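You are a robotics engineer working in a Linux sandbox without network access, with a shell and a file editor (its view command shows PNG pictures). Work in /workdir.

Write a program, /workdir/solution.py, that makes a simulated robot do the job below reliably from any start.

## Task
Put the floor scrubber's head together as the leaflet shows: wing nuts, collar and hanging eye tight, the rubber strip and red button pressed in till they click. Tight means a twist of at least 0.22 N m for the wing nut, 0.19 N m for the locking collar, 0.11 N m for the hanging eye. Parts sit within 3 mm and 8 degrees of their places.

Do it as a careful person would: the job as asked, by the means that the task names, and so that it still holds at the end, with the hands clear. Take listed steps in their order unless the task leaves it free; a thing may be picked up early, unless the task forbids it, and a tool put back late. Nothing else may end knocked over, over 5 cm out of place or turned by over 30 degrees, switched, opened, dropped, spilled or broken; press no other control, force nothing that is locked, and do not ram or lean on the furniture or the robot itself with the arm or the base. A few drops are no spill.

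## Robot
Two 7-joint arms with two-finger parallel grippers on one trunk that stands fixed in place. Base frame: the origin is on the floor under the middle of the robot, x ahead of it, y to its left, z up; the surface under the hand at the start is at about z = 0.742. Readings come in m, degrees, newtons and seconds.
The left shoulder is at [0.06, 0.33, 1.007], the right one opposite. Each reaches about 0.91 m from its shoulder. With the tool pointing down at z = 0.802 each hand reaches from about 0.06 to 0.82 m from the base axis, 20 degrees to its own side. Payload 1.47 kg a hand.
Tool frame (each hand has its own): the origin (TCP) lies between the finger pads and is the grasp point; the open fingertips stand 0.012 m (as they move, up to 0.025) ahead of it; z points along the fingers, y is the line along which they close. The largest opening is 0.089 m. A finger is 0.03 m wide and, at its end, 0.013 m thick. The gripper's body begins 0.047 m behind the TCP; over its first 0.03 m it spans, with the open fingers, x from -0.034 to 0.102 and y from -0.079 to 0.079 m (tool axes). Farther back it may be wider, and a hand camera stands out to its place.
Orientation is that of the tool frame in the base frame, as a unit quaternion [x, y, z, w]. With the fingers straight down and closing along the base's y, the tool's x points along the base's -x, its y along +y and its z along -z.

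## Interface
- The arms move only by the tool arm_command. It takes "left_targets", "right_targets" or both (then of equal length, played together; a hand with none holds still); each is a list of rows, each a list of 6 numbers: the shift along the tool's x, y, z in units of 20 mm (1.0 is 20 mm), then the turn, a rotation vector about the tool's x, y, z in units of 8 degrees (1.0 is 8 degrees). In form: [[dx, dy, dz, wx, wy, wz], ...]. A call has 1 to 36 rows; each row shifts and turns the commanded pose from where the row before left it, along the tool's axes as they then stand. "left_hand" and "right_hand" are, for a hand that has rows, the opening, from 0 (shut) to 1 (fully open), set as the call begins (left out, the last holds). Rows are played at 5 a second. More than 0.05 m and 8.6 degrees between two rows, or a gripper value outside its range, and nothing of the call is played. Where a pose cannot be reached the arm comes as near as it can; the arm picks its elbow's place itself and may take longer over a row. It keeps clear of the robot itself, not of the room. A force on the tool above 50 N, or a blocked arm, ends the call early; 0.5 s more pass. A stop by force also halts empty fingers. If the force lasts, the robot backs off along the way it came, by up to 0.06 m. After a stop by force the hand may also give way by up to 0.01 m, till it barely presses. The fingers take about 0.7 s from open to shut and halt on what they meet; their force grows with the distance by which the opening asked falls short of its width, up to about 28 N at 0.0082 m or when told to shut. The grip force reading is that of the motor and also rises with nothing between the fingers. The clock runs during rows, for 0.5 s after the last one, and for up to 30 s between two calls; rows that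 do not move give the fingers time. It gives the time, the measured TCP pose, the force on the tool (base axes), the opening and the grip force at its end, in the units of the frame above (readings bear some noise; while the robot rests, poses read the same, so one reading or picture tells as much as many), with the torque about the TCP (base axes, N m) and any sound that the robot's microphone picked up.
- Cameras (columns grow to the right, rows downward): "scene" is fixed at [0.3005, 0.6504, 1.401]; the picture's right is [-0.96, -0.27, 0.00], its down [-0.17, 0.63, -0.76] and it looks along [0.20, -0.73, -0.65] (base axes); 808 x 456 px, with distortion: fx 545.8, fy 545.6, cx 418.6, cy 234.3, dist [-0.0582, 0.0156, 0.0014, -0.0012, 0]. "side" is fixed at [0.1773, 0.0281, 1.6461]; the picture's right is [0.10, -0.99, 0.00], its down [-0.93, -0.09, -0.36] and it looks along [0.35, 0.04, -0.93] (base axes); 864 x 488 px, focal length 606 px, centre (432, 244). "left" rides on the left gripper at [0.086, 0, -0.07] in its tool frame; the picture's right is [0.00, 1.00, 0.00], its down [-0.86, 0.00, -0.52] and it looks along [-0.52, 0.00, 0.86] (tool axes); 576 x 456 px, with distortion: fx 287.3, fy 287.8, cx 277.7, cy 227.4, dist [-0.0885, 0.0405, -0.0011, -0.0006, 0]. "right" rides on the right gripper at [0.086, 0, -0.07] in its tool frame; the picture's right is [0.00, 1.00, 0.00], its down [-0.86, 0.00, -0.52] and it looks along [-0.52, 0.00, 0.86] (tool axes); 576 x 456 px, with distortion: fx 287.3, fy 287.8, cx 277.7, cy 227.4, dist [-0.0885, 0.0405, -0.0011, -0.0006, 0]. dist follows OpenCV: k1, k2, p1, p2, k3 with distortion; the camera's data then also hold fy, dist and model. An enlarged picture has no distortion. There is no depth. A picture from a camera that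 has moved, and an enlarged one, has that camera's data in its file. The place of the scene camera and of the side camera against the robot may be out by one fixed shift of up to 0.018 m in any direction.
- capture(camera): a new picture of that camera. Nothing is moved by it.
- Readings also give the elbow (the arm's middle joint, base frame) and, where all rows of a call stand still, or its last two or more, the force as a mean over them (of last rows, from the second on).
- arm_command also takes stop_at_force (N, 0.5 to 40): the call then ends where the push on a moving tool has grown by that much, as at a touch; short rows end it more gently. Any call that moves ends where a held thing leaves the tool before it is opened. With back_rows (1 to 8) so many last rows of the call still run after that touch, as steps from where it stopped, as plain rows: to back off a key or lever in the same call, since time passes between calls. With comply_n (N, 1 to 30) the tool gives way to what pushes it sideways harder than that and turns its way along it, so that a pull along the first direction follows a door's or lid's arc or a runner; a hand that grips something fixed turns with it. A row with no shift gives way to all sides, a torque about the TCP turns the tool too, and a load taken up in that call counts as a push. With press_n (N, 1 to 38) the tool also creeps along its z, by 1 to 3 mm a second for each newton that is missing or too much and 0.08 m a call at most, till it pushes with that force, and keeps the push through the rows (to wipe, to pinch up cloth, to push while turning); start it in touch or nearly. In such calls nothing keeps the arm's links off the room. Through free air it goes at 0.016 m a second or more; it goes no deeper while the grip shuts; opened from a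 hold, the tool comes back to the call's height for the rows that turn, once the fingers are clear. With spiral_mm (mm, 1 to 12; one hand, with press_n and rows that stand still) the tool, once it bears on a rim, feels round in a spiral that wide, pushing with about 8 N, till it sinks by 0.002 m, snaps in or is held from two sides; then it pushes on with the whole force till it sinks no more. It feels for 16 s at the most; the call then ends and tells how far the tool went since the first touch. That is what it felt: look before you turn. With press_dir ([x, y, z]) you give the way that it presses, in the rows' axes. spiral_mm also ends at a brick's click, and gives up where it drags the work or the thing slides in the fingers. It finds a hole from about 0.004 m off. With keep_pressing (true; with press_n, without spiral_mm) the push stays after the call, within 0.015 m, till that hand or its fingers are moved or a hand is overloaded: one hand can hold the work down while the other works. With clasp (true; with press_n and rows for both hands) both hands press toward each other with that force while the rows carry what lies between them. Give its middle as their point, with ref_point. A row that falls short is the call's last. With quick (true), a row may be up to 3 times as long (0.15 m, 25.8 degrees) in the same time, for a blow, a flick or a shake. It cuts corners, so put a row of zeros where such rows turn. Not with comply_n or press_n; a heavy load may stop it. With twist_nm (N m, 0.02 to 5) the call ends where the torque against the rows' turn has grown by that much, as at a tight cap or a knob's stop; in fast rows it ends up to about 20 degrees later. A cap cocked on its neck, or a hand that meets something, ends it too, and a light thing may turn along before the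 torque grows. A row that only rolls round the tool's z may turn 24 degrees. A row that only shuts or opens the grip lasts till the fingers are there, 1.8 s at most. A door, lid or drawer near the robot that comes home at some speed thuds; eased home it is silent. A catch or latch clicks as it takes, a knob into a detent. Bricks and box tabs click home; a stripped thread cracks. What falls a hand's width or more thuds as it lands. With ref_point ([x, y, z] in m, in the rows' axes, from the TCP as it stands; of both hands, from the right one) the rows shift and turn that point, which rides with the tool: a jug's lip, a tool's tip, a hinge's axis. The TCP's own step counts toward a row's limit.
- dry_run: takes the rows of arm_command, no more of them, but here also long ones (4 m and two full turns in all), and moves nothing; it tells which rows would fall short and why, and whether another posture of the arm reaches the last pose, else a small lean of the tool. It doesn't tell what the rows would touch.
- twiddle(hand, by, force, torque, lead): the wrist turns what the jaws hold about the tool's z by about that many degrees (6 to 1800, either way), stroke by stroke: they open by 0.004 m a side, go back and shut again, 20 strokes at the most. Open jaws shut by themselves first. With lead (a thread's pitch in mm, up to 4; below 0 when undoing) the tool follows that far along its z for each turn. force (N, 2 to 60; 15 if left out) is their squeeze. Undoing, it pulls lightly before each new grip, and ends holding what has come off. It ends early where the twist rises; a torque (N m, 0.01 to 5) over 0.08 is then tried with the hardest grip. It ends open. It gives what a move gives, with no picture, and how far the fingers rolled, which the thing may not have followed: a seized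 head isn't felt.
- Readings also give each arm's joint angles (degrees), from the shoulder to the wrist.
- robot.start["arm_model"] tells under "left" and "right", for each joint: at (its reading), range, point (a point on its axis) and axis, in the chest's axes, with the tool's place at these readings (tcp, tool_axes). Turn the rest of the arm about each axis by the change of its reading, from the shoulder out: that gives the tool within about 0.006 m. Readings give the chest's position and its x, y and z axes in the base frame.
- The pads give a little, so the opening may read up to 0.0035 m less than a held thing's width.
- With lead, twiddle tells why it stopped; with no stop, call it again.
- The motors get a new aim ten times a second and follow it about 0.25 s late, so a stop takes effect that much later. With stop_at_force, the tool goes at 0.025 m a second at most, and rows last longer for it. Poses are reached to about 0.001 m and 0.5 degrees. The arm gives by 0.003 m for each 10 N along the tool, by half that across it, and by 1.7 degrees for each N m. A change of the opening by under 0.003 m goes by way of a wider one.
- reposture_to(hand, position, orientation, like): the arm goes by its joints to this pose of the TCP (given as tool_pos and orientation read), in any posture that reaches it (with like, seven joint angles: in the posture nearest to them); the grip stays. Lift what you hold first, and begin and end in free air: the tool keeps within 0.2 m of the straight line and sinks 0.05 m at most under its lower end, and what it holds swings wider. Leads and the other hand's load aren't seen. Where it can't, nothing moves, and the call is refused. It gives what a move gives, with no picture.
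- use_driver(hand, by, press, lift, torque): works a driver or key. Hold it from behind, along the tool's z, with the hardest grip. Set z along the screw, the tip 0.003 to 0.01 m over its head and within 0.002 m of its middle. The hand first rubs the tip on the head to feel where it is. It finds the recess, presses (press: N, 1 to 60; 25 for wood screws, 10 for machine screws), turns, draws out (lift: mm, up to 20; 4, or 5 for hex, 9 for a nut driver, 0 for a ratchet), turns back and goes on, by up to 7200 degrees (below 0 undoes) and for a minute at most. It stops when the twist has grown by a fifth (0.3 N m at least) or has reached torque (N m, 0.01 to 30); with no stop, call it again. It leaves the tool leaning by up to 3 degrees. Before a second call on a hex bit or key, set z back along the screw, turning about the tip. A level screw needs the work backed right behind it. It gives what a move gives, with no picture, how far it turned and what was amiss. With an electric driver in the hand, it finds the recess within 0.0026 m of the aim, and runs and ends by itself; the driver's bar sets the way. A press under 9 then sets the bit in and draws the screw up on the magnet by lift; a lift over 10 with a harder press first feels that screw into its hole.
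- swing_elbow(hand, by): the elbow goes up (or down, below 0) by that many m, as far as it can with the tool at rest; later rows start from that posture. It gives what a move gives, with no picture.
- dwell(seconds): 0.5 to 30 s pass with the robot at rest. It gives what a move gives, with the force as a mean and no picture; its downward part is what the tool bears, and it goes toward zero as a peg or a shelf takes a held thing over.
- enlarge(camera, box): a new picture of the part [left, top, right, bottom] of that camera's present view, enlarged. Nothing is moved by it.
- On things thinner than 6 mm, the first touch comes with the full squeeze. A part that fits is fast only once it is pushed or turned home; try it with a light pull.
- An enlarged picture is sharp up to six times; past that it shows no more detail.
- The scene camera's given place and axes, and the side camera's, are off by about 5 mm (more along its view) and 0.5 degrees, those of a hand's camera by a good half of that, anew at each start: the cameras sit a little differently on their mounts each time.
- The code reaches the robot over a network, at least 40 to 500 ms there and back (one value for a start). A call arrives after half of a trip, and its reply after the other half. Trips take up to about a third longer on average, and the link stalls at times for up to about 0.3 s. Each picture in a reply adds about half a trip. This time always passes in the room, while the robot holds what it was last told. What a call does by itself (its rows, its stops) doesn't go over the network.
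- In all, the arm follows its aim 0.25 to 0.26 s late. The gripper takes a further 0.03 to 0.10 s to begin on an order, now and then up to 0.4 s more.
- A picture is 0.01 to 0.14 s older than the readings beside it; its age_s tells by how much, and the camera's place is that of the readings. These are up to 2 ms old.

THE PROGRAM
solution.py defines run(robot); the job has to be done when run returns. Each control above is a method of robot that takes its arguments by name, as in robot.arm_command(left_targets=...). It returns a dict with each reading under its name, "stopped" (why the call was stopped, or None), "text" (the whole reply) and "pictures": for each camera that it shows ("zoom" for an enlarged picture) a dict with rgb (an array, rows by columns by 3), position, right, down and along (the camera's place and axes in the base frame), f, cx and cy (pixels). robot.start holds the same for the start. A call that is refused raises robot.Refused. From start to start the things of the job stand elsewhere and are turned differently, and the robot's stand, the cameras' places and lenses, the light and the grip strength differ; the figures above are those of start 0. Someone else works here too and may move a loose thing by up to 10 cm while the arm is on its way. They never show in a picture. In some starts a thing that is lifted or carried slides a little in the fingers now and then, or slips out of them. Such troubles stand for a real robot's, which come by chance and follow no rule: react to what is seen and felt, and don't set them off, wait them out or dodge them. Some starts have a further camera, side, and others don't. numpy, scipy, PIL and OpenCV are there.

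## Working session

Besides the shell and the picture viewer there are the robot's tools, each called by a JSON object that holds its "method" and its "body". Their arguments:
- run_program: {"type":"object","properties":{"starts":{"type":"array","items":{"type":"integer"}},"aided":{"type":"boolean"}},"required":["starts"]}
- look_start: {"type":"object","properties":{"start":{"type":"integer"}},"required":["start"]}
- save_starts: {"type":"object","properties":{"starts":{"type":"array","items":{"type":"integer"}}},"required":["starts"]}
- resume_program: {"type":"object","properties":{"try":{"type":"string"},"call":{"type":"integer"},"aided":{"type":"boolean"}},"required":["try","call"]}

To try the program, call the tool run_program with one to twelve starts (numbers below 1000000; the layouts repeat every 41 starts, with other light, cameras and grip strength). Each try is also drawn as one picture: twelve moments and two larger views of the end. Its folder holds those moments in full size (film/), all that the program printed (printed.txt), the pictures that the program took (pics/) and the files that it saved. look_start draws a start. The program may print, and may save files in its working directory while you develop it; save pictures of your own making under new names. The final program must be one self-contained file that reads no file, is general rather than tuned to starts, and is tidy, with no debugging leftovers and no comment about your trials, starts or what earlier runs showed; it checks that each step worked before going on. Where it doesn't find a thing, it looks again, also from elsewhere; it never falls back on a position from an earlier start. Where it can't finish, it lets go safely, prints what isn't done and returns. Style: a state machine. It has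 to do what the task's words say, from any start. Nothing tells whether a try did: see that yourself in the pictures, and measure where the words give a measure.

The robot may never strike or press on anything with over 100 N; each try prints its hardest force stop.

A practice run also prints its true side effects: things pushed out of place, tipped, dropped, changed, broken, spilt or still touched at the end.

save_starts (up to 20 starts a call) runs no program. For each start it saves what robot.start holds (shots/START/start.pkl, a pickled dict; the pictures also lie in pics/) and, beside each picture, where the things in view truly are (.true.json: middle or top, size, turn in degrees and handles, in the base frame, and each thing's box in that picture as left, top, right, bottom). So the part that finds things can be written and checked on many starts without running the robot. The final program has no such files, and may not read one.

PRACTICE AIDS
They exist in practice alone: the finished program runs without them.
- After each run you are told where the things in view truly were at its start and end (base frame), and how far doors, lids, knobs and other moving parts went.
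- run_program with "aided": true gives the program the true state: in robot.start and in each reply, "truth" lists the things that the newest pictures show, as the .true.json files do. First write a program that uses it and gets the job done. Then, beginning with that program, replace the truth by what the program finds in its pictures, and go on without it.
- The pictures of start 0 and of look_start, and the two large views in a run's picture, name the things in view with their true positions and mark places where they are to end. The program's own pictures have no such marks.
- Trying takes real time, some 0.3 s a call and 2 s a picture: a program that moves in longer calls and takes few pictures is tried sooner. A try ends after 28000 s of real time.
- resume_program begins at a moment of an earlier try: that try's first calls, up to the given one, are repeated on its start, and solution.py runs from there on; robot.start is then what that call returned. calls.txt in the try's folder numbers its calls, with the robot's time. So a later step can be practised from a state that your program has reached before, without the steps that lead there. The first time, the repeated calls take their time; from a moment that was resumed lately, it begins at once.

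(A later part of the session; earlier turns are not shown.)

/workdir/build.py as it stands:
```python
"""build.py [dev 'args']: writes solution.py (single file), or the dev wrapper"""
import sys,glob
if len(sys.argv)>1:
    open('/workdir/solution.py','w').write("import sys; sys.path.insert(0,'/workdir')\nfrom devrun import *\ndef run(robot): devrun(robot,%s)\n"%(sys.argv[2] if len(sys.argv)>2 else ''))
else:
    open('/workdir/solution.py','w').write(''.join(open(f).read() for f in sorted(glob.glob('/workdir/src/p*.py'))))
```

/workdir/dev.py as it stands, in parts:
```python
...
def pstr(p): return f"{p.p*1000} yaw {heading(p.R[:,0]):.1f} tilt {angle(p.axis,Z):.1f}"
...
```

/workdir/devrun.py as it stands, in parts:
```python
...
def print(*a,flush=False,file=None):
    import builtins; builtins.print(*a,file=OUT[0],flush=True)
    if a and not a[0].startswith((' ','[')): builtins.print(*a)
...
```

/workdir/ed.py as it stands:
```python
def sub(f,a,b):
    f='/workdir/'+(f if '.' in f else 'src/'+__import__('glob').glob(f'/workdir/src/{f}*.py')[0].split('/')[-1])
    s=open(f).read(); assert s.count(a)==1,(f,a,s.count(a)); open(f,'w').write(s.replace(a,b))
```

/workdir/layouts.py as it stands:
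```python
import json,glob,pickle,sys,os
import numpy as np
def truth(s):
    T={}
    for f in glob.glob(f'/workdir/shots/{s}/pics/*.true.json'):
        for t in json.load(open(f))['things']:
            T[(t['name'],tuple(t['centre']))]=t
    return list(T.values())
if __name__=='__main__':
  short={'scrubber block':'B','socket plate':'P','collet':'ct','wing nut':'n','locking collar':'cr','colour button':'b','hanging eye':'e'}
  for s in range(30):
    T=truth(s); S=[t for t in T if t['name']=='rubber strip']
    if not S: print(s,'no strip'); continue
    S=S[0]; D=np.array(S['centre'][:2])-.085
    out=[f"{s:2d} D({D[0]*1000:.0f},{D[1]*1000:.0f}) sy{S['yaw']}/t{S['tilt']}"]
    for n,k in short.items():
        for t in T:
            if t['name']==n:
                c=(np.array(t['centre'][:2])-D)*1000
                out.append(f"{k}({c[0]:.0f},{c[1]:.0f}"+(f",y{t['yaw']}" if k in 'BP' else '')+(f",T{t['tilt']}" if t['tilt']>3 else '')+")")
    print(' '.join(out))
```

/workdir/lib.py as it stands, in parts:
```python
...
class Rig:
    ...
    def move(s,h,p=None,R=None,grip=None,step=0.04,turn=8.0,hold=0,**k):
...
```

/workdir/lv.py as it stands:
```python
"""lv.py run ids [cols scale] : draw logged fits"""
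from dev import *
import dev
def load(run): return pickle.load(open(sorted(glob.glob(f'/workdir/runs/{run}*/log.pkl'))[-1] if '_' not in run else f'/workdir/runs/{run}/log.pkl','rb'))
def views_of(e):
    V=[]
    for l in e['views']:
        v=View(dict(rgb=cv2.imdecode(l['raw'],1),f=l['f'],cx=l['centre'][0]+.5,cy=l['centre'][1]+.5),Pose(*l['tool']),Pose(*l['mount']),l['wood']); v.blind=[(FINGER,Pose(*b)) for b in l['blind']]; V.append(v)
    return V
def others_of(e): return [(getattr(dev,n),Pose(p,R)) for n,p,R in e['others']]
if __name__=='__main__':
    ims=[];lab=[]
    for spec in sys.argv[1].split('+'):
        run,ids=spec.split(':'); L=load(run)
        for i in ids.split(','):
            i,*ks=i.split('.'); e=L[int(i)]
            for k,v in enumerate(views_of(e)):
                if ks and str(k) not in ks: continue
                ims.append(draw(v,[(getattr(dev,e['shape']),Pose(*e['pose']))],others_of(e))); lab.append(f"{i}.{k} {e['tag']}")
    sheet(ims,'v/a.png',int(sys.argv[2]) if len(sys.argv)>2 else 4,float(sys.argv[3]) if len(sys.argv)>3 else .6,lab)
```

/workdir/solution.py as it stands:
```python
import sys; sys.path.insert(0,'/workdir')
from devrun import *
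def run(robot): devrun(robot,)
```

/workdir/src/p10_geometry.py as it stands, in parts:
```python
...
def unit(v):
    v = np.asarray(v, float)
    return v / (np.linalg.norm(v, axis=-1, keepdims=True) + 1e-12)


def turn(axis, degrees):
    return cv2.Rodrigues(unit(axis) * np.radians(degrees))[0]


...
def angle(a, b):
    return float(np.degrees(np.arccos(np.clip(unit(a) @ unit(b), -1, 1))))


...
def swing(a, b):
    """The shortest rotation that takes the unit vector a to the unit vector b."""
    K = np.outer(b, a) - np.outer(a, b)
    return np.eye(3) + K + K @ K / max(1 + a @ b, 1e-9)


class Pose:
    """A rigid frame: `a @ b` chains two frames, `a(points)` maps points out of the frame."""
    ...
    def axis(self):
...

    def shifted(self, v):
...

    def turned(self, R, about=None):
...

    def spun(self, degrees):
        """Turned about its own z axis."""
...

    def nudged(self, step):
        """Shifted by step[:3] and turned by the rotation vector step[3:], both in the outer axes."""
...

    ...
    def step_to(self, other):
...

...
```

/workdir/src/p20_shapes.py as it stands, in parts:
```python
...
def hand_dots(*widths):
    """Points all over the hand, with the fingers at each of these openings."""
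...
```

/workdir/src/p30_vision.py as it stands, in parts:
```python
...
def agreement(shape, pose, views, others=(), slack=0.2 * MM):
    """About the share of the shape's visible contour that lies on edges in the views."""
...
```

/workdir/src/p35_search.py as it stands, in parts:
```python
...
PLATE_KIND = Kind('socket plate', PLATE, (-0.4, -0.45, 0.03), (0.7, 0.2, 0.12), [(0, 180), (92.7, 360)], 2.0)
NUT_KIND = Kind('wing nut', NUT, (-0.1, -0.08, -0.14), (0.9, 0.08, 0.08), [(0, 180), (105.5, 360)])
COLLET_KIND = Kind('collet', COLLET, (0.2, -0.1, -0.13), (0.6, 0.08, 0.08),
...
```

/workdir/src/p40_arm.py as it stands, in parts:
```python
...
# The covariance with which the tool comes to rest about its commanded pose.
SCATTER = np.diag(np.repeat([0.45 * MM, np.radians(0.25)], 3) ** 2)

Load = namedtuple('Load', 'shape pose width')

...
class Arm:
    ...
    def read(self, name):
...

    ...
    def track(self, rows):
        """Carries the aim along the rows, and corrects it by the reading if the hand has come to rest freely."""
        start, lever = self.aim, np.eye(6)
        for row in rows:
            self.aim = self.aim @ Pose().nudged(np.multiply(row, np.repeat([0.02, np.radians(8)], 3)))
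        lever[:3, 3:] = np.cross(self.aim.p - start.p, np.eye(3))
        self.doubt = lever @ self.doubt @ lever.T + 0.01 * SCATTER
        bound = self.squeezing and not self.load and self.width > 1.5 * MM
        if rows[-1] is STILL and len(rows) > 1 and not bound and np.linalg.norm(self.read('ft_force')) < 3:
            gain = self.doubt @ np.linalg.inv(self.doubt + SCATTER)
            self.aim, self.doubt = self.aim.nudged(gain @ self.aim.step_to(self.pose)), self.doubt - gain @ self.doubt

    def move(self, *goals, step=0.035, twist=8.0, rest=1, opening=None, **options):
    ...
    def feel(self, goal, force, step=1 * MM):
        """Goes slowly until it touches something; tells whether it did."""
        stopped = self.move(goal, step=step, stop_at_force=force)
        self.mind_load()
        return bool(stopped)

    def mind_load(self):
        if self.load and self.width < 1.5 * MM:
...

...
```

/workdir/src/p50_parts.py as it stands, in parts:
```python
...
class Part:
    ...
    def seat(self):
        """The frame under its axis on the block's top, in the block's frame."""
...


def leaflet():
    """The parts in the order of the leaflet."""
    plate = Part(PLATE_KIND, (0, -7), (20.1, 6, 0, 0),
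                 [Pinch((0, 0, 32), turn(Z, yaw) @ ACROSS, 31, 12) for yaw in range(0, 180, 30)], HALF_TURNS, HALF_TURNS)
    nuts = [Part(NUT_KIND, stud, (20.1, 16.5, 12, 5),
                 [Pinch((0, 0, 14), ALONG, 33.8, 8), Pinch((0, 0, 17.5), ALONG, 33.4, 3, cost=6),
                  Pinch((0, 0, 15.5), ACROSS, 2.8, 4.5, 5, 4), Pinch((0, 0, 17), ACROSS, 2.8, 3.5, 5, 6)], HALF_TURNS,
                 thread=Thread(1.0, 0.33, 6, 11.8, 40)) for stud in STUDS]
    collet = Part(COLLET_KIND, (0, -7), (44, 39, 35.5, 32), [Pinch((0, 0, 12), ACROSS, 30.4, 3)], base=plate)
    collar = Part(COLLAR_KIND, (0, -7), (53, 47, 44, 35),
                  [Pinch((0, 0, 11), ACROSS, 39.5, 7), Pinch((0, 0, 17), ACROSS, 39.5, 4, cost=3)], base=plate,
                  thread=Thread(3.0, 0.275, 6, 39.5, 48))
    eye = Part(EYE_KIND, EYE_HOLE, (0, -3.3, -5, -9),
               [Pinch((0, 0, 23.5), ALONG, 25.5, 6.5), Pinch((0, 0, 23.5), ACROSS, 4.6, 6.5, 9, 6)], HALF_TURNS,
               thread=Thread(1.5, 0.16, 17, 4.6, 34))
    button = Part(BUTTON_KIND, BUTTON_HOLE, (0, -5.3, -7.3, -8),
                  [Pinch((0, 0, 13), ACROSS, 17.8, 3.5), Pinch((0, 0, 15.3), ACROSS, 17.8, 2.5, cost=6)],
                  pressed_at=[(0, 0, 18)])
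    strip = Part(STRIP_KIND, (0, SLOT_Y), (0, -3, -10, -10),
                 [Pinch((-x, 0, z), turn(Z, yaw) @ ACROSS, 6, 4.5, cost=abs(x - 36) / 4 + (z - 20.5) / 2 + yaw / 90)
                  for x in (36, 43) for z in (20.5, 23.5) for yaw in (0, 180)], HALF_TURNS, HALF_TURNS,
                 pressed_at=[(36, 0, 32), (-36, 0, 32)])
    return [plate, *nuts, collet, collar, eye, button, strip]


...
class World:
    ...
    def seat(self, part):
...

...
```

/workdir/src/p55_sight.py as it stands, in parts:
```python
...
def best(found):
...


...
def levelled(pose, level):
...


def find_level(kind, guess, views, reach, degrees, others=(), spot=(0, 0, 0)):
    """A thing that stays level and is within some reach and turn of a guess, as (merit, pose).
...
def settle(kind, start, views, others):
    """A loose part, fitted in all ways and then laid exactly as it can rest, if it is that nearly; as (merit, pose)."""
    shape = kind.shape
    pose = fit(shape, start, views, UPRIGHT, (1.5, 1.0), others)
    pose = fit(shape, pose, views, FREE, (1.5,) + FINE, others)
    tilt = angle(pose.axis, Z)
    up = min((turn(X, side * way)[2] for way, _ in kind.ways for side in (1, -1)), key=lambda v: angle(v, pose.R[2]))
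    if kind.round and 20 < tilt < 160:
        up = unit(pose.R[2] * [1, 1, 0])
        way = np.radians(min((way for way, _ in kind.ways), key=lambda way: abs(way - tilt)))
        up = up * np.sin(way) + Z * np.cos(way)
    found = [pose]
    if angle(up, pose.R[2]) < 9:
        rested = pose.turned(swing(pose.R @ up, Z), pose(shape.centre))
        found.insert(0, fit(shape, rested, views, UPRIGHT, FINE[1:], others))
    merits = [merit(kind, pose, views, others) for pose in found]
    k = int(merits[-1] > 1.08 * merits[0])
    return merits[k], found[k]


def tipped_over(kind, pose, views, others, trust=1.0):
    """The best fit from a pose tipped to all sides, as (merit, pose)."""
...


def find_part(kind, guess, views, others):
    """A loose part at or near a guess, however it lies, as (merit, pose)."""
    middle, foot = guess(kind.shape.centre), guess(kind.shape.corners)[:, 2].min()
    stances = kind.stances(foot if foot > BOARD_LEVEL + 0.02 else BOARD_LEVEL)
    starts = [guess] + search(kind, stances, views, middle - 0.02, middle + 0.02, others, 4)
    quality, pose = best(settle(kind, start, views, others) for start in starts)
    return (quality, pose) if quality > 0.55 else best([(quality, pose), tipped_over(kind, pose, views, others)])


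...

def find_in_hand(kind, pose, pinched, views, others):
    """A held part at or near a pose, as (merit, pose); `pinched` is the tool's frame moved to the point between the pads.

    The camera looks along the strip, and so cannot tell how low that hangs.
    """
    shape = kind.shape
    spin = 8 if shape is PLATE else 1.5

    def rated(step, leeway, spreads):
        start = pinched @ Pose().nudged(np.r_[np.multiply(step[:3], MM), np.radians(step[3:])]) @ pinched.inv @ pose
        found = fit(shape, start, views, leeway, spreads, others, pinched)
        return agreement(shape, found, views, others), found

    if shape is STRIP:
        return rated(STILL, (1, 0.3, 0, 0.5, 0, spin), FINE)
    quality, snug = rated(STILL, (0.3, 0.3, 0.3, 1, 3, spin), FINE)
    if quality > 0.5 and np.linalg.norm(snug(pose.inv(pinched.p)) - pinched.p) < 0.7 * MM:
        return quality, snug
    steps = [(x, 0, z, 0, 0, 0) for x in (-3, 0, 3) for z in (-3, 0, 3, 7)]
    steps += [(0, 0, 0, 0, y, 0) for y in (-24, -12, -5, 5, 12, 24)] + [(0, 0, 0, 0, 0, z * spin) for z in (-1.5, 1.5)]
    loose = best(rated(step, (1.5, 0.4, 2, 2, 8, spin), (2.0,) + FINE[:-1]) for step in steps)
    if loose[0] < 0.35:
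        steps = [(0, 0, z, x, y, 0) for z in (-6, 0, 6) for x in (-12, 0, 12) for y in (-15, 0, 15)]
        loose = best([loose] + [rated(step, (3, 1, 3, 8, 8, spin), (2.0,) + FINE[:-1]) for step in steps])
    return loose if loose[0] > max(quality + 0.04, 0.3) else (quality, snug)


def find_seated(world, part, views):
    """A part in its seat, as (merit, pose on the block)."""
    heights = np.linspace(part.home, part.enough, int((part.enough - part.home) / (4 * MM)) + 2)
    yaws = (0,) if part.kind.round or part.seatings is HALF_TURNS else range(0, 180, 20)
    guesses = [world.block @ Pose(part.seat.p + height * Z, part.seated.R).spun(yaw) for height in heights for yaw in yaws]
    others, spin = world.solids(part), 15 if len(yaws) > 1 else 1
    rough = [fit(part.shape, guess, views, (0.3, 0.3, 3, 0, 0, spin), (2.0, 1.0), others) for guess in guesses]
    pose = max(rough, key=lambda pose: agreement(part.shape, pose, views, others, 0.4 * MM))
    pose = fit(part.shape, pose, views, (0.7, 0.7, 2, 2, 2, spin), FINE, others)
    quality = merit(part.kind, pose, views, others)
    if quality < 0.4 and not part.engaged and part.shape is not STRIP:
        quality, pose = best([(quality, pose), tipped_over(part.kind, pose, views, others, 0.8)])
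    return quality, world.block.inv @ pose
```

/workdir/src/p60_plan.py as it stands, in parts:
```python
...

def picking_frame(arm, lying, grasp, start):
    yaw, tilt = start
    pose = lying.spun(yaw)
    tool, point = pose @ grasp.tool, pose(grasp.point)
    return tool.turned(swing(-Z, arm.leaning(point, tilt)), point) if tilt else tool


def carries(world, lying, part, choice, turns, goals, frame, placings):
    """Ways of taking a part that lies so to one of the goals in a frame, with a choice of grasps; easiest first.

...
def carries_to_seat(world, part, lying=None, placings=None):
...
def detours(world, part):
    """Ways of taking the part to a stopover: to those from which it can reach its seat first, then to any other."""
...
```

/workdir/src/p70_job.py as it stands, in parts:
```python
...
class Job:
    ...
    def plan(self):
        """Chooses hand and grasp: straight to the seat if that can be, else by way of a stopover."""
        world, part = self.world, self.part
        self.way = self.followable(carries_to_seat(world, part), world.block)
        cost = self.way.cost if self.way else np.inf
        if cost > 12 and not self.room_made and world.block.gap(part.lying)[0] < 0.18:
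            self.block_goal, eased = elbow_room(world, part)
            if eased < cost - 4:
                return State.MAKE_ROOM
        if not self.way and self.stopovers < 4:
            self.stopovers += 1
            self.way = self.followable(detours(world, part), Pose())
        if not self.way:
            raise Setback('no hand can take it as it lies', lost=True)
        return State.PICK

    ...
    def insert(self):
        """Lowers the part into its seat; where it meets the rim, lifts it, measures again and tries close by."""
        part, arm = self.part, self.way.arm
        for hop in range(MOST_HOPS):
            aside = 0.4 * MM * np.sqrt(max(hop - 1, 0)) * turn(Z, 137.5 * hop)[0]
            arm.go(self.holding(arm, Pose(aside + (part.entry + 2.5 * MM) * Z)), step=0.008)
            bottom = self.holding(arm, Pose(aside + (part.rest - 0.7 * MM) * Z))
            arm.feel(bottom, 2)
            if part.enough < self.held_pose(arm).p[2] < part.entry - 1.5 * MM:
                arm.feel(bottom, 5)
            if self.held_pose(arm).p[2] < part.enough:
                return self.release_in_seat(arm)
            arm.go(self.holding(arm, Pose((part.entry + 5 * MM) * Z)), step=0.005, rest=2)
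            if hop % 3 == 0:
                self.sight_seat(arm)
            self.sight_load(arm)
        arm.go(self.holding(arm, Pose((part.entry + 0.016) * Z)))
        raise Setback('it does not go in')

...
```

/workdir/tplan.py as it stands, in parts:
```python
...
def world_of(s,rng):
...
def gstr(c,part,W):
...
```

```bash
cd /workdir && cat > /tmp/e2.py <<'EOF'
import sys; sys.path.insert(0,'/workdir')
from ed import sub
sub('p35',"[(0, 180), (105.5, 360)]","[(0, 180), (97.4, 360)]")
sub('p60','''def picking_frame(arm, lying, grasp, start):
    yaw, tilt = start
    pose = lying.spun(yaw)
    tool, point = pose @ grasp.tool, pose(grasp.point)
''','''def picking_frame(arm, lying, grasp, start):
    """The tool's frame for a grasp. On a part that lies a little rolled on its side, the fingers close level and lower."""
    yaw, tilt = start
    pose = lying.spun(yaw)
    tool, point = pose @ grasp.tool, pose(grasp.point)
    closing = tool.R[:, 1]
    if abs(pose.axis[2]) < 0.5 and abs(closing[2]) < 0.27:
        tool = tool.turned(swing(closing, unit(closing * [1, 1, 0])), point).shifted(-0.2 * grasp.width * abs(closing[2]) * Z)
''')
sub('p70','self.stopovers < 4:','self.stopovers < 3 + self.setbacks:')
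s=open('/workdir/src/p55_sight.py').read()
a=s.index('def find_in_hand'); b=s.index('def find_seated')
s=s[:a]+'''def find_in_hand(kind, pose, pinched, views, others):
    """A held part at or near a pose, as (merit, pose); `pinched` is the tool's frame moved to the point between the pads.

    The part may have slid along the pads (x, z), swung towards one of them (about x), pitched between them (about y)
    or spun (about z). The camera looks along the strip, and so cannot tell how low that hangs.
    """
    shape = kind.shape
    spin = {PLATE: 8, NUT: 5}.get(shape, 1.5)
    across, _, along = pose.axis @ pinched.R
    frame = pinched @ Pose(R=turn(Y, np.degrees(np.arctan2(across, along))))

    def rated(step, leeway, spreads=FINE):
        start = frame @ Pose().nudged(np.r_[np.multiply(step[:3], MM), np.radians(step[3:])]) @ frame.inv @ pose
        found = fit(shape, start, views, leeway, spreads, others, frame)
        return agreement(shape, found, views, others), found

    if shape is STRIP:
        return rated(STILL, (1, 0.3, 0, 0.5, 0, spin))
    snug = rated(STILL, (0.3, 0.3, 0.3, 2, 3, spin))
    others_found = [rated((0, 0, 0, swung, 0, 0), (0.5, 0.3, 0.5, 3, 4, spin)) for swung in (-14, -9, -4.5, 4.5, 9, 14)]
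    if best([snug] + others_found)[0] < 0.5 or np.linalg.norm(snug[1](pose.inv(frame.p)) - frame.p) > 0.7 * MM:
        steps = [(x, 0, z, 0, 0, 0) for x in (-3, 0, 3) for z in (-7, -3, 0, 3)]
        steps += [(0, 0, 0, 0, y, 0) for y in (-24, -12, -5, 5, 12, 24)] + [(0, 0, 0, 0, 0, z * spin) for z in (-2, 2)]
        others_found += [rated(step, (1.5, 0.4, 2, 2, 8, spin), (2.0,) + FINE[:-1]) for step in steps]
    if best([snug] + others_found)[0] < 0.35:
        steps = [(0, 0, z, x, y, 0) for z in (-6, 0, 6) for x in (-12, 0, 12) for y in (-15, 0, 15)]
        others_found += [rated(step, (3, 1, 3, 8, 8, spin), (2.0,) + FINE[:-1]) for step in steps]
    return best(others_found) if best(others_found)[0] > max(snug[0] + 0.025, 0.3) else snug


'''.replace('others_found','shifted')+s[b:]
open('/workdir/src/p55_sight.py','w').write(s)
sub('p55','''        found.insert(0, fit(shape, rested, views, UPRIGHT, FINE[1:], others))
''','''        found.insert(0, fit(shape, rested, views, UPRIGHT, FINE[1:], others))
''')
sub('p55','''    middle, foot = guess(kind.shape.centre), guess(kind.shape.corners)[:, 2].min()
''','''    middle, foot = guess(kind.shape.centre), guess(kind.shape.corners)[:, 2].min()
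    if kind is STRIP_KIND and angle(guess.axis, Z) < 8 and abs(foot - BOARD_LEVEL) < 8 * MM:
        standing = find_level(kind, levelled(guess, BOARD_LEVEL), views, 0.012, 2, others)
        if standing[0] > 0.22:
            return standing
''')
sub('p40','''        self.doubt = lever @ self.doubt @ lever.T + 0.01 * SCATTER
''','''        self.doubt = lever @ self.doubt @ lever.T + 0.2 * SCATTER
''')
sub('p40','''            gain = self.doubt @ np.linalg.inv(self.doubt + SCATTER)
            self.aim, self.doubt = self.aim.nudged(gain @ self.aim.step_to(self.pose)), self.doubt - gain @ self.doubt
''','''            miss = self.aim.step_to(self.pose)
            self.doubt = self.doubt + np.outer(miss, miss) * (np.linalg.norm(miss[:3]) > FAR_OFF)
            gain = self.doubt @ np.linalg.inv(self.doubt + SCATTER)
            self.aim, self.doubt = self.aim.nudged(gain @ miss), self.doubt - gain @ self.doubt
''')
sub('p40','''SCATTER = np.diag(np.repeat([0.45 * MM, np.radians(0.25)], 3) ** 2)
''','''SCATTER = np.diag(np.repeat([0.45 * MM, np.radians(0.25)], 3) ** 2)
FAR_OFF = 1.3 * MM
''')
sub('p40','''        stopped = self.move(goal, step=step, stop_at_force=force)
        self.mind_load()
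''','''        stopped = self.move(goal, step=step, stop_at_force=force)
        if not stopped and self.pose.gap(goal)[0] > FAR_OFF:
            stopped = self.move(goal, step=step, stop_at_force=force)
        self.mind_load()
''')
sub('p50','Thread(1.0, 0.33, 6, 11.8, 40)','Thread(1.0, 0.33, 5, 11.8, 40)')
sub('p70','part.entry - 1.5 * MM:','part.entry - 1 * MM:')
EOF
python /tmp/e2.py; cat > /tmp/t18.py <<'EOF'
import sys; sys.path.insert(0,'/workdir')
from lv import *
for run in sys.argv[1:]:
    L=load(run); n=0; T=0
    for i,e in enumerate(L):
        if e['tag']=='hand':
            kind=[k for k in(PLATE_KIND,NUT_KIND,COLLET_KIND,COLLAR_KIND,EYE_KIND,BUTTON_KIND,STRIP_KIND) if k.shape is getattr(dev,e['shape'])][0]
            if e['shape']=='EYE' and 80<i<102 and i%6: continue
            V=views_of(e);O=others_of(e);g=Pose(*e['guess']);pin=Pose(*e['pinched']);old=Pose(*e['pose'])
            t0=time.time(); q,p=find_in_hand(kind,g,pin,V,O); T+=time.time()-t0; n+=1; d=old.inv@p; r=Rotation.from_matrix(d.R).as_rotvec(degrees=True)
            if np.abs(d.p).max()>.3*MM or np.abs(r).max()>1.5: print(run,i,e['shape'],'%.2f->%.2f'%(agreement(kind.shape,old,V,O),q),d.p*1000,r,flush=True)
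        if e['tag']=='part' and e['shape']=='STRIP':
            q,p=find_part(STRIP_KIND,Pose(*e['guess']),views_of(e),others_of(e)); print('strip',i,'%.2f'%q,pstr(p),'was',pstr(Pose(*e['pose'])))
    print(run,n,T/n)
EOF
(python /tmp/t18.py 030_start19 030_start16 029_start4 > /tmp/o1 &  python /tmp/t18.py 030_start8 029_start7 029_start26 > /tmp/o2; wait); cat /tmp/o1 /tmp/o2
```

```text
030_start19 20 NUT 0.51->0.56 [-0.3   0.08 -0.12] [0.39 1.96 2.08]
030_start19 22 NUT 0.50->0.54 [-0.35  0.13 -0.08] [0.58 2.16 2.26]
030_start19 23 NUT 0.51->0.55 [-0.32  0.12 -0.07] [0.59 2.18 2.36]
030_start19 59 COLLET 0.63->0.63 [-0.35 -0.06  0.35] [-0.09  0.1  -0.02]
030_start19 78 EYE 0.55->0.68 [1.77 0.15 0.1 ] [ 0.28 -4.32 -0.03]
030_start19 80 EYE 0.60->0.68 [1.8  0.11 0.06] [ 0.25 -4.4  -0.04]
030_start19 84 EYE 0.58->0.68 [1.85 0.14 0.06] [ 0.36 -4.53 -0.03]
030_start19 90 EYE 0.59->0.68 [1.79 0.14 0.07] [ 0.37 -4.35  0.03]
030_start19 96 EYE 0.59->0.67 [2.59 0.12 0.13] [ 0.27 -6.32  0.07]
030_start19 102 EYE 0.58->0.68 [3.09 0.16 0.24] [ 0.37 -7.62  0.04]
030_start19 120 BUTTON 0.48->0.56 [ 0.06 -0.51  0.02] [-2.84 -0.7  -0.02]
030_start19 122 BUTTON 0.50->0.54 [ 0.01 -0.65  0.05] [-3.46 -0.54 -0.03]
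strip 129 0.29 [662.    40.19 744.  ] yaw 90.3 tilt 0.0 was [660.19  40.65 743.83] yaw 90.3 tilt 0.0
030_start19 34 1.2894519567489624
030_start16 77 BUTTON 0.53->0.53 [ 0.26 -0.19 -0.18] [-0.91 -0.59 -2.27]
strip 81 0.34 [759.77  91.01 744.  ] yaw 90.0 tilt 0.0 was [760.03  90.87 745.7 ] yaw 90.0 tilt 0.0
030_start16 17 1.7670934621025534
029_start4 11 PLATE 0.45->0.48 [ 0.49  0.03 -0.45] [-0.02 -0.04  0.  ]
029_start4 44 NUT 0.49->0.49 [ 0.07 -0.26  0.3 ] [-0.05 -0.27 -0.27]
029_start4 63 COLLAR 0.56->0.59 [ 0.19  0.03 -0.09] [ 0.   -0.28  2.98]
strip 96 0.24 [759.74  91.32 744.  ] yaw 90.4 tilt 0.0 was [759.97  91.08 744.84] yaw 90.4 tilt 0.8
029_start4 97 STRIP 0.44->0.34 [-0.61 -0.19  4.18] [ 0.21 -1.23 -0.1 ]
029_start4 100 STRIP 0.44->0.24 [ 3.49 -2.05 11.04] [ -0.99 -14.97  -0.99]
029_start4 102 STRIP 0.12->0.15 [ 0.47 -0.18  0.73] [-0.38 -1.13 -0.04]
strip 103 0.26 [756.7   91.08 753.44] yaw 88.3 tilt 0.0 was [756.89  92.22 756.17] yaw 88.1 tilt 3.1
029_start4 104 STRIP 0.12->0.11 [0.92 0.03 1.87] [-0.07 -2.74  0.21]
029_start4 107 STRIP 0.10->0.12 [-2.08 -0.12 -2.49] [-0.05  3.98 -0.16]
029_start4 109 STRIP 0.13->0.10 [-3.78 -0.22 -5.53] [ 0.02  9.1  -0.41]
029_start4 110 STRIP 0.17->0.13 [ 2.95 -0.07  6.69] [  0.67 -10.02  -0.13]
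029_start4 112 STRIP 0.13->0.17 [0.86 0.03 0.52] [ 0.04 -0.71  0.02]
029_start4 113 STRIP 0.12->0.10 [ 3.45 -0.29  8.06] [  0.22 -12.01  -0.34]
029_start4 115 STRIP 0.07->0.07 [3.65 0.2  8.58] [  0.01 -12.81   0.24]
strip 116 0.16 [762.24  93.77 762.07] yaw 90.4 tilt 3.4 was [762.21  93.68 762.01] yaw 90.4 tilt 3.5
strip 118 0.28 [759.8   76.05 744.  ] yaw 90.4 tilt 0.0 was [759.82  74.58 744.12] yaw 90.4 tilt 0.0
029_start4 119 STRIP 0.23->0.23 [ 0.31 -0.   -0.29] [ 0.04  0.41 -0.02]
029_start4 121 STRIP 0.24->0.24 [0.06 0.05 0.42] [ 0.1  -0.32  0.01]
029_start4 31 2.2478395277454006
030_start8 67 EYE 0.63->0.64 [-0.88 -0.31  0.  ] [-0.65  2.25  1.01]
030_start8 70 EYE 0.57->0.64 [-4.06  0.06  0.32] [ 0.1   9.87 -0.01]
030_start8 71 EYE 0.58->0.66 [-4.99  0.12  0.52] [ 0.33 12.26  0.07]
030_start8 72 EYE 0.55->0.64 [-4.24  0.    0.39] [-0.01 10.32  0.07]
030_start8 73 EYE 0.58->0.65 [-4.07 -0.21  0.38] [-0.59  9.86 -0.03]
030_start8 74 EYE 0.57->0.64 [-5.14 -0.35  0.58] [-0.9  12.62 -0.08]
030_start8 75 EYE 0.57->0.64 [-4.22 -0.31  0.41] [-0.82 10.23 -0.04]
030_start8 76 EYE 0.58->0.67 [-4.24 -0.35  0.41] [-0.92 10.29 -0.08]
030_start8 77 EYE 0.57->0.64 [-4.34 -0.75  0.46] [-2.   10.59 -0.24]
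030_start8 78 EYE 0.57->0.64 [-4.24 -0.77  0.43] [-2.1  10.31 -0.21]
030_start8 79 EYE 0.57->0.65 [-4.34 -0.82  0.47] [-2.25 10.54 -0.22]
030_start8 80 EYE 0.57->0.65 [-4.26 -0.97  0.45] [-2.53 10.4  -0.28]
030_start8 84 EYE 0.56->0.64 [-4.33 -0.95  0.49] [-2.54 10.54 -0.25]
030_start8 108 BUTTON 0.50->0.54 [ 0.06 -0.32 -0.02] [-1.42 -0.14 -0.  ]
strip 115 0.34 [710.43 189.85 744.  ] yaw 90.0 tilt 0.0 was [709.84 190.03 743.  ] yaw 90.0 tilt 0.0
030_start8 34 1.2814258827882654
029_start7 32 NUT 0.58->0.62 [-0.02  0.01 -0.  ] [ 1.28  0.06 -1.6 ]
029_start7 44 COLLET 0.11->0.66 [ 0.61 -2.75  6.77] [-11.88  -0.08   0.15]
strip 83 0.37 [659.99 140.37 744.  ] yaw 89.8 tilt 0.0 was [659.98 140.41 743.67] yaw 89.8 tilt 0.0
strip 86 0.42 [660.2  140.29 744.  ] yaw 89.8 tilt 0.0 was [660.11 140.34 744.01] yaw 89.8 tilt 0.0
029_start7 89 STRIP 0.35->0.32 [ 0.34 -0.13  1.27] [-0.38 -2.2   0.08]
029_start7 16 2.667141482234001
strip 88 0.25 [661.83 138.8  744.  ] yaw 90.1 tilt 0.0 was [660.21 140.71 744.7 ] yaw 89.8 tilt 0.0
029_start26 89 STRIP 0.38->0.34 [0.3  0.27 1.25] [ 0.75 -1.52 -0.03]
029_start26 91 STRIP 0.32->0.35 [-0.23  0.03 -0.68] [0.04 0.86 0.02]
029_start26 92 STRIP 0.37->0.16 [ 7.77 -1.47 12.12] [ -3.03 -20.65  -0.71]
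029_start26 94 STRIP 0.31->0.09 [2.47 0.33 8.99] [  0.49 -11.63   0.31]
029_start26 95 STRIP 0.36->0.16 [ 0.44 -0.95  6.08] [ 2.03 -9.36 -0.89]
029_start26 96 STRIP 0.34->0.16 [-3.3   0.58 -4.93] [-0.55  8.63  0.42]
029_start26 97 STRIP 0.45->0.19 [-2.95 -0.35 -1.57] [-1.33  4.91  0.34]
029_start26 98 STRIP 0.41->0.15 [ 1.33  0.4  -3.33] [ 0.89 -2.28  0.09]
029_start26 99 STRIP 0.47->0.18 [-0.87  0.46 -2.3 ] [0.44 1.03 0.2 ]
029_start26 100 STRIP 0.50->0.57 [-0.37  0.01 -0.03] [0.01 0.07 0.  ]
strip 102 0.31 [659.76 140.63 744.  ] yaw 89.7 tilt 0.0 was [660.03 140.56 744.41] yaw 89.7 tilt 0.0
029_start26 103 STRIP 0.44->0.21 [-1.53  1.23  5.39] [1.24 1.08 0.01]
029_start26 105 STRIP 0.44->0.38 [ 0.24 -0.15  3.01] [-0.03 -2.4  -0.08]
029_start26 106 STRIP 0.37->0.17 [ 4.67 -0.78 10.23] [ -1.25 -14.16   0.07]
029_start26 108 STRIP 0.35->0.25 [ 1.25  0.45 -4.72] [0.66 2.76 0.11]
029_start26 109 STRIP 0.11->0.12 [-0.4   0.07 -0.53] [0.07 0.9  0.06]
029_start26 30 1.5854662259419758
```

```bash
cd /workdir && cat > /tmp/e3.py <<'EOF'
import sys; sys.path.insert(0,'/workdir')
from ed import sub
sub('p55','''    if kind is STRIP_KIND and angle(guess.axis, Z) < 8 and abs(foot - BOARD_LEVEL) < 8 * MM:
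        standing = find_level(kind, levelled(guess, BOARD_LEVEL), views, 0.012, 2, others)
        if standing[0] > 0.22:
            return standing
''','')
sub('p55','''    return (quality, pose) if quality > 0.55 else best([(quality, pose), tipped_over(kind, pose, views, others)])
''','''    if kind is STRIP_KIND and angle(pose.axis, Z) < 2 and abs(pose.p[2] - BOARD_LEVEL) < 3 * MM:
        return quality, fit(STRIP, levelled(pose, BOARD_LEVEL), views, (1, 1, 0, 0, 0, 0.5), FINE[1:], others)
    return (quality, pose) if quality > 0.55 else best([(quality, pose), tipped_over(kind, pose, views, others)])
''')
EOF
python /tmp/e3.py; cat > /tmp/t19.py <<'EOF'
import sys; sys.path.insert(0,'/workdir')
from lv import *
import glob
for run in sorted(glob.glob('/workdir/runs/0[23][890]_start*/log.pkl')):
    run=run.split('/')[-2]; L=load(run)
    for i,e in enumerate(L):
        if e['tag']=='part' and e['shape']=='STRIP':
            q,p=find_part(STRIP_KIND,Pose(*e['guess']),views_of(e),others_of(e)); print(run,'strip',i,'%.2f'%q,pstr(p),'was',pstr(Pose(*e['pose'])))
EOF
python /tmp/t19.py; cat > /tmp/t16.py <<'EOF'
import sys; sys.path.insert(0,'/workdir')
from tplan import *
from lv import load
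rng=np.random.default_rng(0); W=world_of(29,rng); L=load('030_start29')
for p in W.parts[:2]: p.lying=None; p.seated=p.seat.spun(0 if p.shape is PLATE else 53)@Pose(p.home*Z)
n=W.parts[2]
for i in (29,31,33,35,37,51):
  n.lying=Pose(*L[i]['pose']); t0=time.time()
  C=list(itertools.islice(carries_to_seat(W,n),3))
  for c in C:
    T=picking_frame(c.arm,n.lying,c.grasp,c.start); low=T(hand_dots(.034))[:,2].min()
    print(i,gstr(c,n,W),c.grasp.point*1000,c.grasp.tool.inv(c.grasp.point)*1000,'low %.1f'%(low*1000),'%.1f'%(time.time()-t0))
  if not C:
    d=next(detours(W,n),None); print(i,'detour',gstr(d,n,W),d.grasp.width,pstr(d.goal.pose))
EOF
python /tmp/t16.py
```

```text
028_start1 strip 82 0.42 [710.15  89.88 744.  ] yaw 89.9 tilt 0.0 was [710.03  89.98 743.49] yaw 89.8 tilt 0.0
028_start1 strip 85 0.37 [710.28  90.7  744.  ] yaw 90.0 tilt 0.0 was [710.29  90.69 743.62] yaw 89.9 tilt 0.0
028_start1 strip 88 0.40 [710.53  90.24 744.  ] yaw 89.9 tilt 0.0 was [710.5   90.28 743.66] yaw 89.8 tilt 0.0
028_start1 strip 91 0.39 [710.46  90.03 744.  ] yaw 89.8 tilt 0.0 was [710.37  90.04 743.92] yaw 89.8 tilt 0.0
028_start1 strip 94 0.41 [710.34  88.83 744.  ] yaw 89.6 tilt 0.0 was [710.16  88.94 743.43] yaw 89.6 tilt 0.0
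028_start1 strip 97 0.39 [710.07  89.01 744.  ] yaw 89.7 tilt 0.0 was [710.09  89.   743.96] yaw 89.7 tilt 0.0
028_start1 strip 100 0.41 [709.83  90.96 744.  ] yaw 89.9 tilt 0.0 was [709.69  90.97 743.5 ] yaw 89.8 tilt 0.0
028_start21 strip 120 0.37 [760.05 190.64 744.  ] yaw 89.8 tilt 0.0 was [759.98 190.61 743.73] yaw 89.8 tilt 0.0
028_start21 strip 123 0.47 [760.22 190.55 744.  ] yaw 89.9 tilt 0.0 was [760.18 190.53 743.73] yaw 90.0 tilt 0.0
028_start26 strip 114 0.33 [660.87 140.44 744.  ] yaw 89.7 tilt 0.0 was [660.61 140.88 744.45] yaw 89.5 tilt 0.0
028_start26 strip 116 0.29 [662.39 140.16 744.  ] yaw 89.6 tilt 0.0 was [661.57 140.41 742.26] yaw 89.7 tilt 0.0
028_start26 strip 118 0.34 [660.44 141.17 744.  ] yaw 89.5 tilt 0.0 was [660.49 141.12 744.25] yaw 89.5 tilt 0.0
028_start26 strip 120 0.25 [660.52 140.81 744.  ] yaw 89.9 tilt 0.0 was [661.14 140.54 741.86] yaw 89.7 tilt 0.0
028_start26 strip 122 0.32 [660.29 140.97 744.  ] yaw 89.5 tilt 0.0 was [660.32 140.91 744.3 ] yaw 89.5 tilt 0.0
028_start26 strip 124 0.25 [660.48 140.82 744.  ] yaw 89.8 tilt 0.0 was [660.34 141.08 744.73] yaw 89.7 tilt 0.0
028_start26 strip 126 0.24 [660.61 140.56 744.  ] yaw 89.8 tilt 0.0 was [661.15 140.35 742.16] yaw 89.6 tilt 0.0
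028_start5 strip 89 0.38 [660.1   90.45 744.  ] yaw 90.1 tilt 0.0 was [660.08  90.48 743.94] yaw 90.1 tilt 0.0
029_start26 strip 88 0.31 [659.93 140.71 744.  ] yaw 89.8 tilt 0.0 was [660.21 140.71 744.7 ] yaw 89.8 tilt 0.0
029_start26 strip 102 0.27 [660.51 139.69 744.  ] yaw 90.0 tilt 0.0 was [660.03 140.56 744.41] yaw 89.7 tilt 0.0
029_start4 strip 96 0.28 [759.81  91.15 744.  ] yaw 90.4 tilt 0.0 was [759.97  91.08 744.84] yaw 90.4 tilt 0.8
029_start4 strip 103 0.26 [756.7   91.08 753.44] yaw 88.3 tilt 0.0 was [756.89  92.22 756.17] yaw 88.1 tilt 3.1
029_start4 strip 116 0.16 [762.24  93.77 762.07] yaw 90.4 tilt 3.4 was [762.21  93.68 762.01] yaw 90.4 tilt 3.5
029_start4 strip 118 0.31 [759.83  74.61 744.  ] yaw 90.4 tilt 0.0 was [759.82  74.58 744.12] yaw 90.4 tilt 0.0
029_start7 strip 83 0.36 [659.99 140.48 744.  ] yaw 89.8 tilt 0.0 was [659.98 140.41 743.67] yaw 89.8 tilt 0.0
029_start7 strip 86 0.41 [660.12 140.34 744.  ] yaw 89.8 tilt 0.0 was [660.11 140.34 744.01] yaw 89.8 tilt 0.0
030_start16 strip 81 0.33 [760.31  90.76 744.  ] yaw 89.9 tilt 0.0 was [760.03  90.87 745.7 ] yaw 90.0 tilt 0.0
030_start19 strip 129 0.31 [660.24  40.67 744.  ] yaw 90.3 tilt 0.0 was [660.19  40.65 743.83] yaw 90.3 tilt 0.0
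030_start8 strip 115 0.33 [709.79 190.07 744.  ] yaw 90.0 tilt 0.0 was [709.84 190.03 743.  ] yaw 90.0 tilt 0.0
29 detour r13/l-98/u9 0.029360763596031177 [559.67  65.   750.94] yaw -90.0 tilt 97.4
31 r19/l-42/u-12 [ 0.  0. 14.] [-12.5    0.    21.93] low 744.4 2.4
31 l19/l-42/u-12 [ 0.  0. 14.] [-12.5    0.    21.93] low 744.4 2.4
31 r20/l-42/u-12 [ 0.  0. 14.] [-12.5   -0.    19.43] low 743.0 2.4
33 r19/l-42/u-12 [ 0.  0. 14.] [-12.5    0.    21.93] low 743.9 2.6
33 l20/l-42/u-12 [ 0.  0. 14.] [-12.5    0.    21.93] low 743.9 2.6
33 l21/l-50/u-12 [ 0.  0. 14.] [-12.5   -0.    21.93] low 743.9 2.6
35 r18/l-42/u-12 [ 0.  0. 14.] [-12.5    0.    21.93] low 744.8 2.4
35 l18/l-42/u-12 [ 0.  0. 14.] [-12.5    0.    21.93] low 744.8 2.4
35 r19/l-42/u-12 [ 0.  0. 14.] [-12.5   -0.    19.43] low 743.4 2.4
37 r18/l-42/u-12 [ 0.  0. 14.] [-12.5    0.    21.93] low 744.4 2.4
37 l19/l-42/u-12 [ 0.  0. 14.] [-12.5    0.    21.93] low 744.4 2.4
37 r20/l-42/u-12 [ 0.  0. 14.] [-12.5   -0.    19.43] low 743.0 2.4
51 r19/l-42/u-12 [ 0.  0. 14.] [-12.5    0.    21.93] low 744.2 3.1
51 l19/l-42/u-12 [ 0.  0. 14.] [-12.5    0.    21.93] low 744.2 3.1
51 l20/l-50/u-12 [ 0.  0. 14.] [-12.5   -0.    21.93] low 744.2 3.1
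```

```bash
cd /workdir; python build.py dev; python -c "import devrun"
```

```text
(no output)
```

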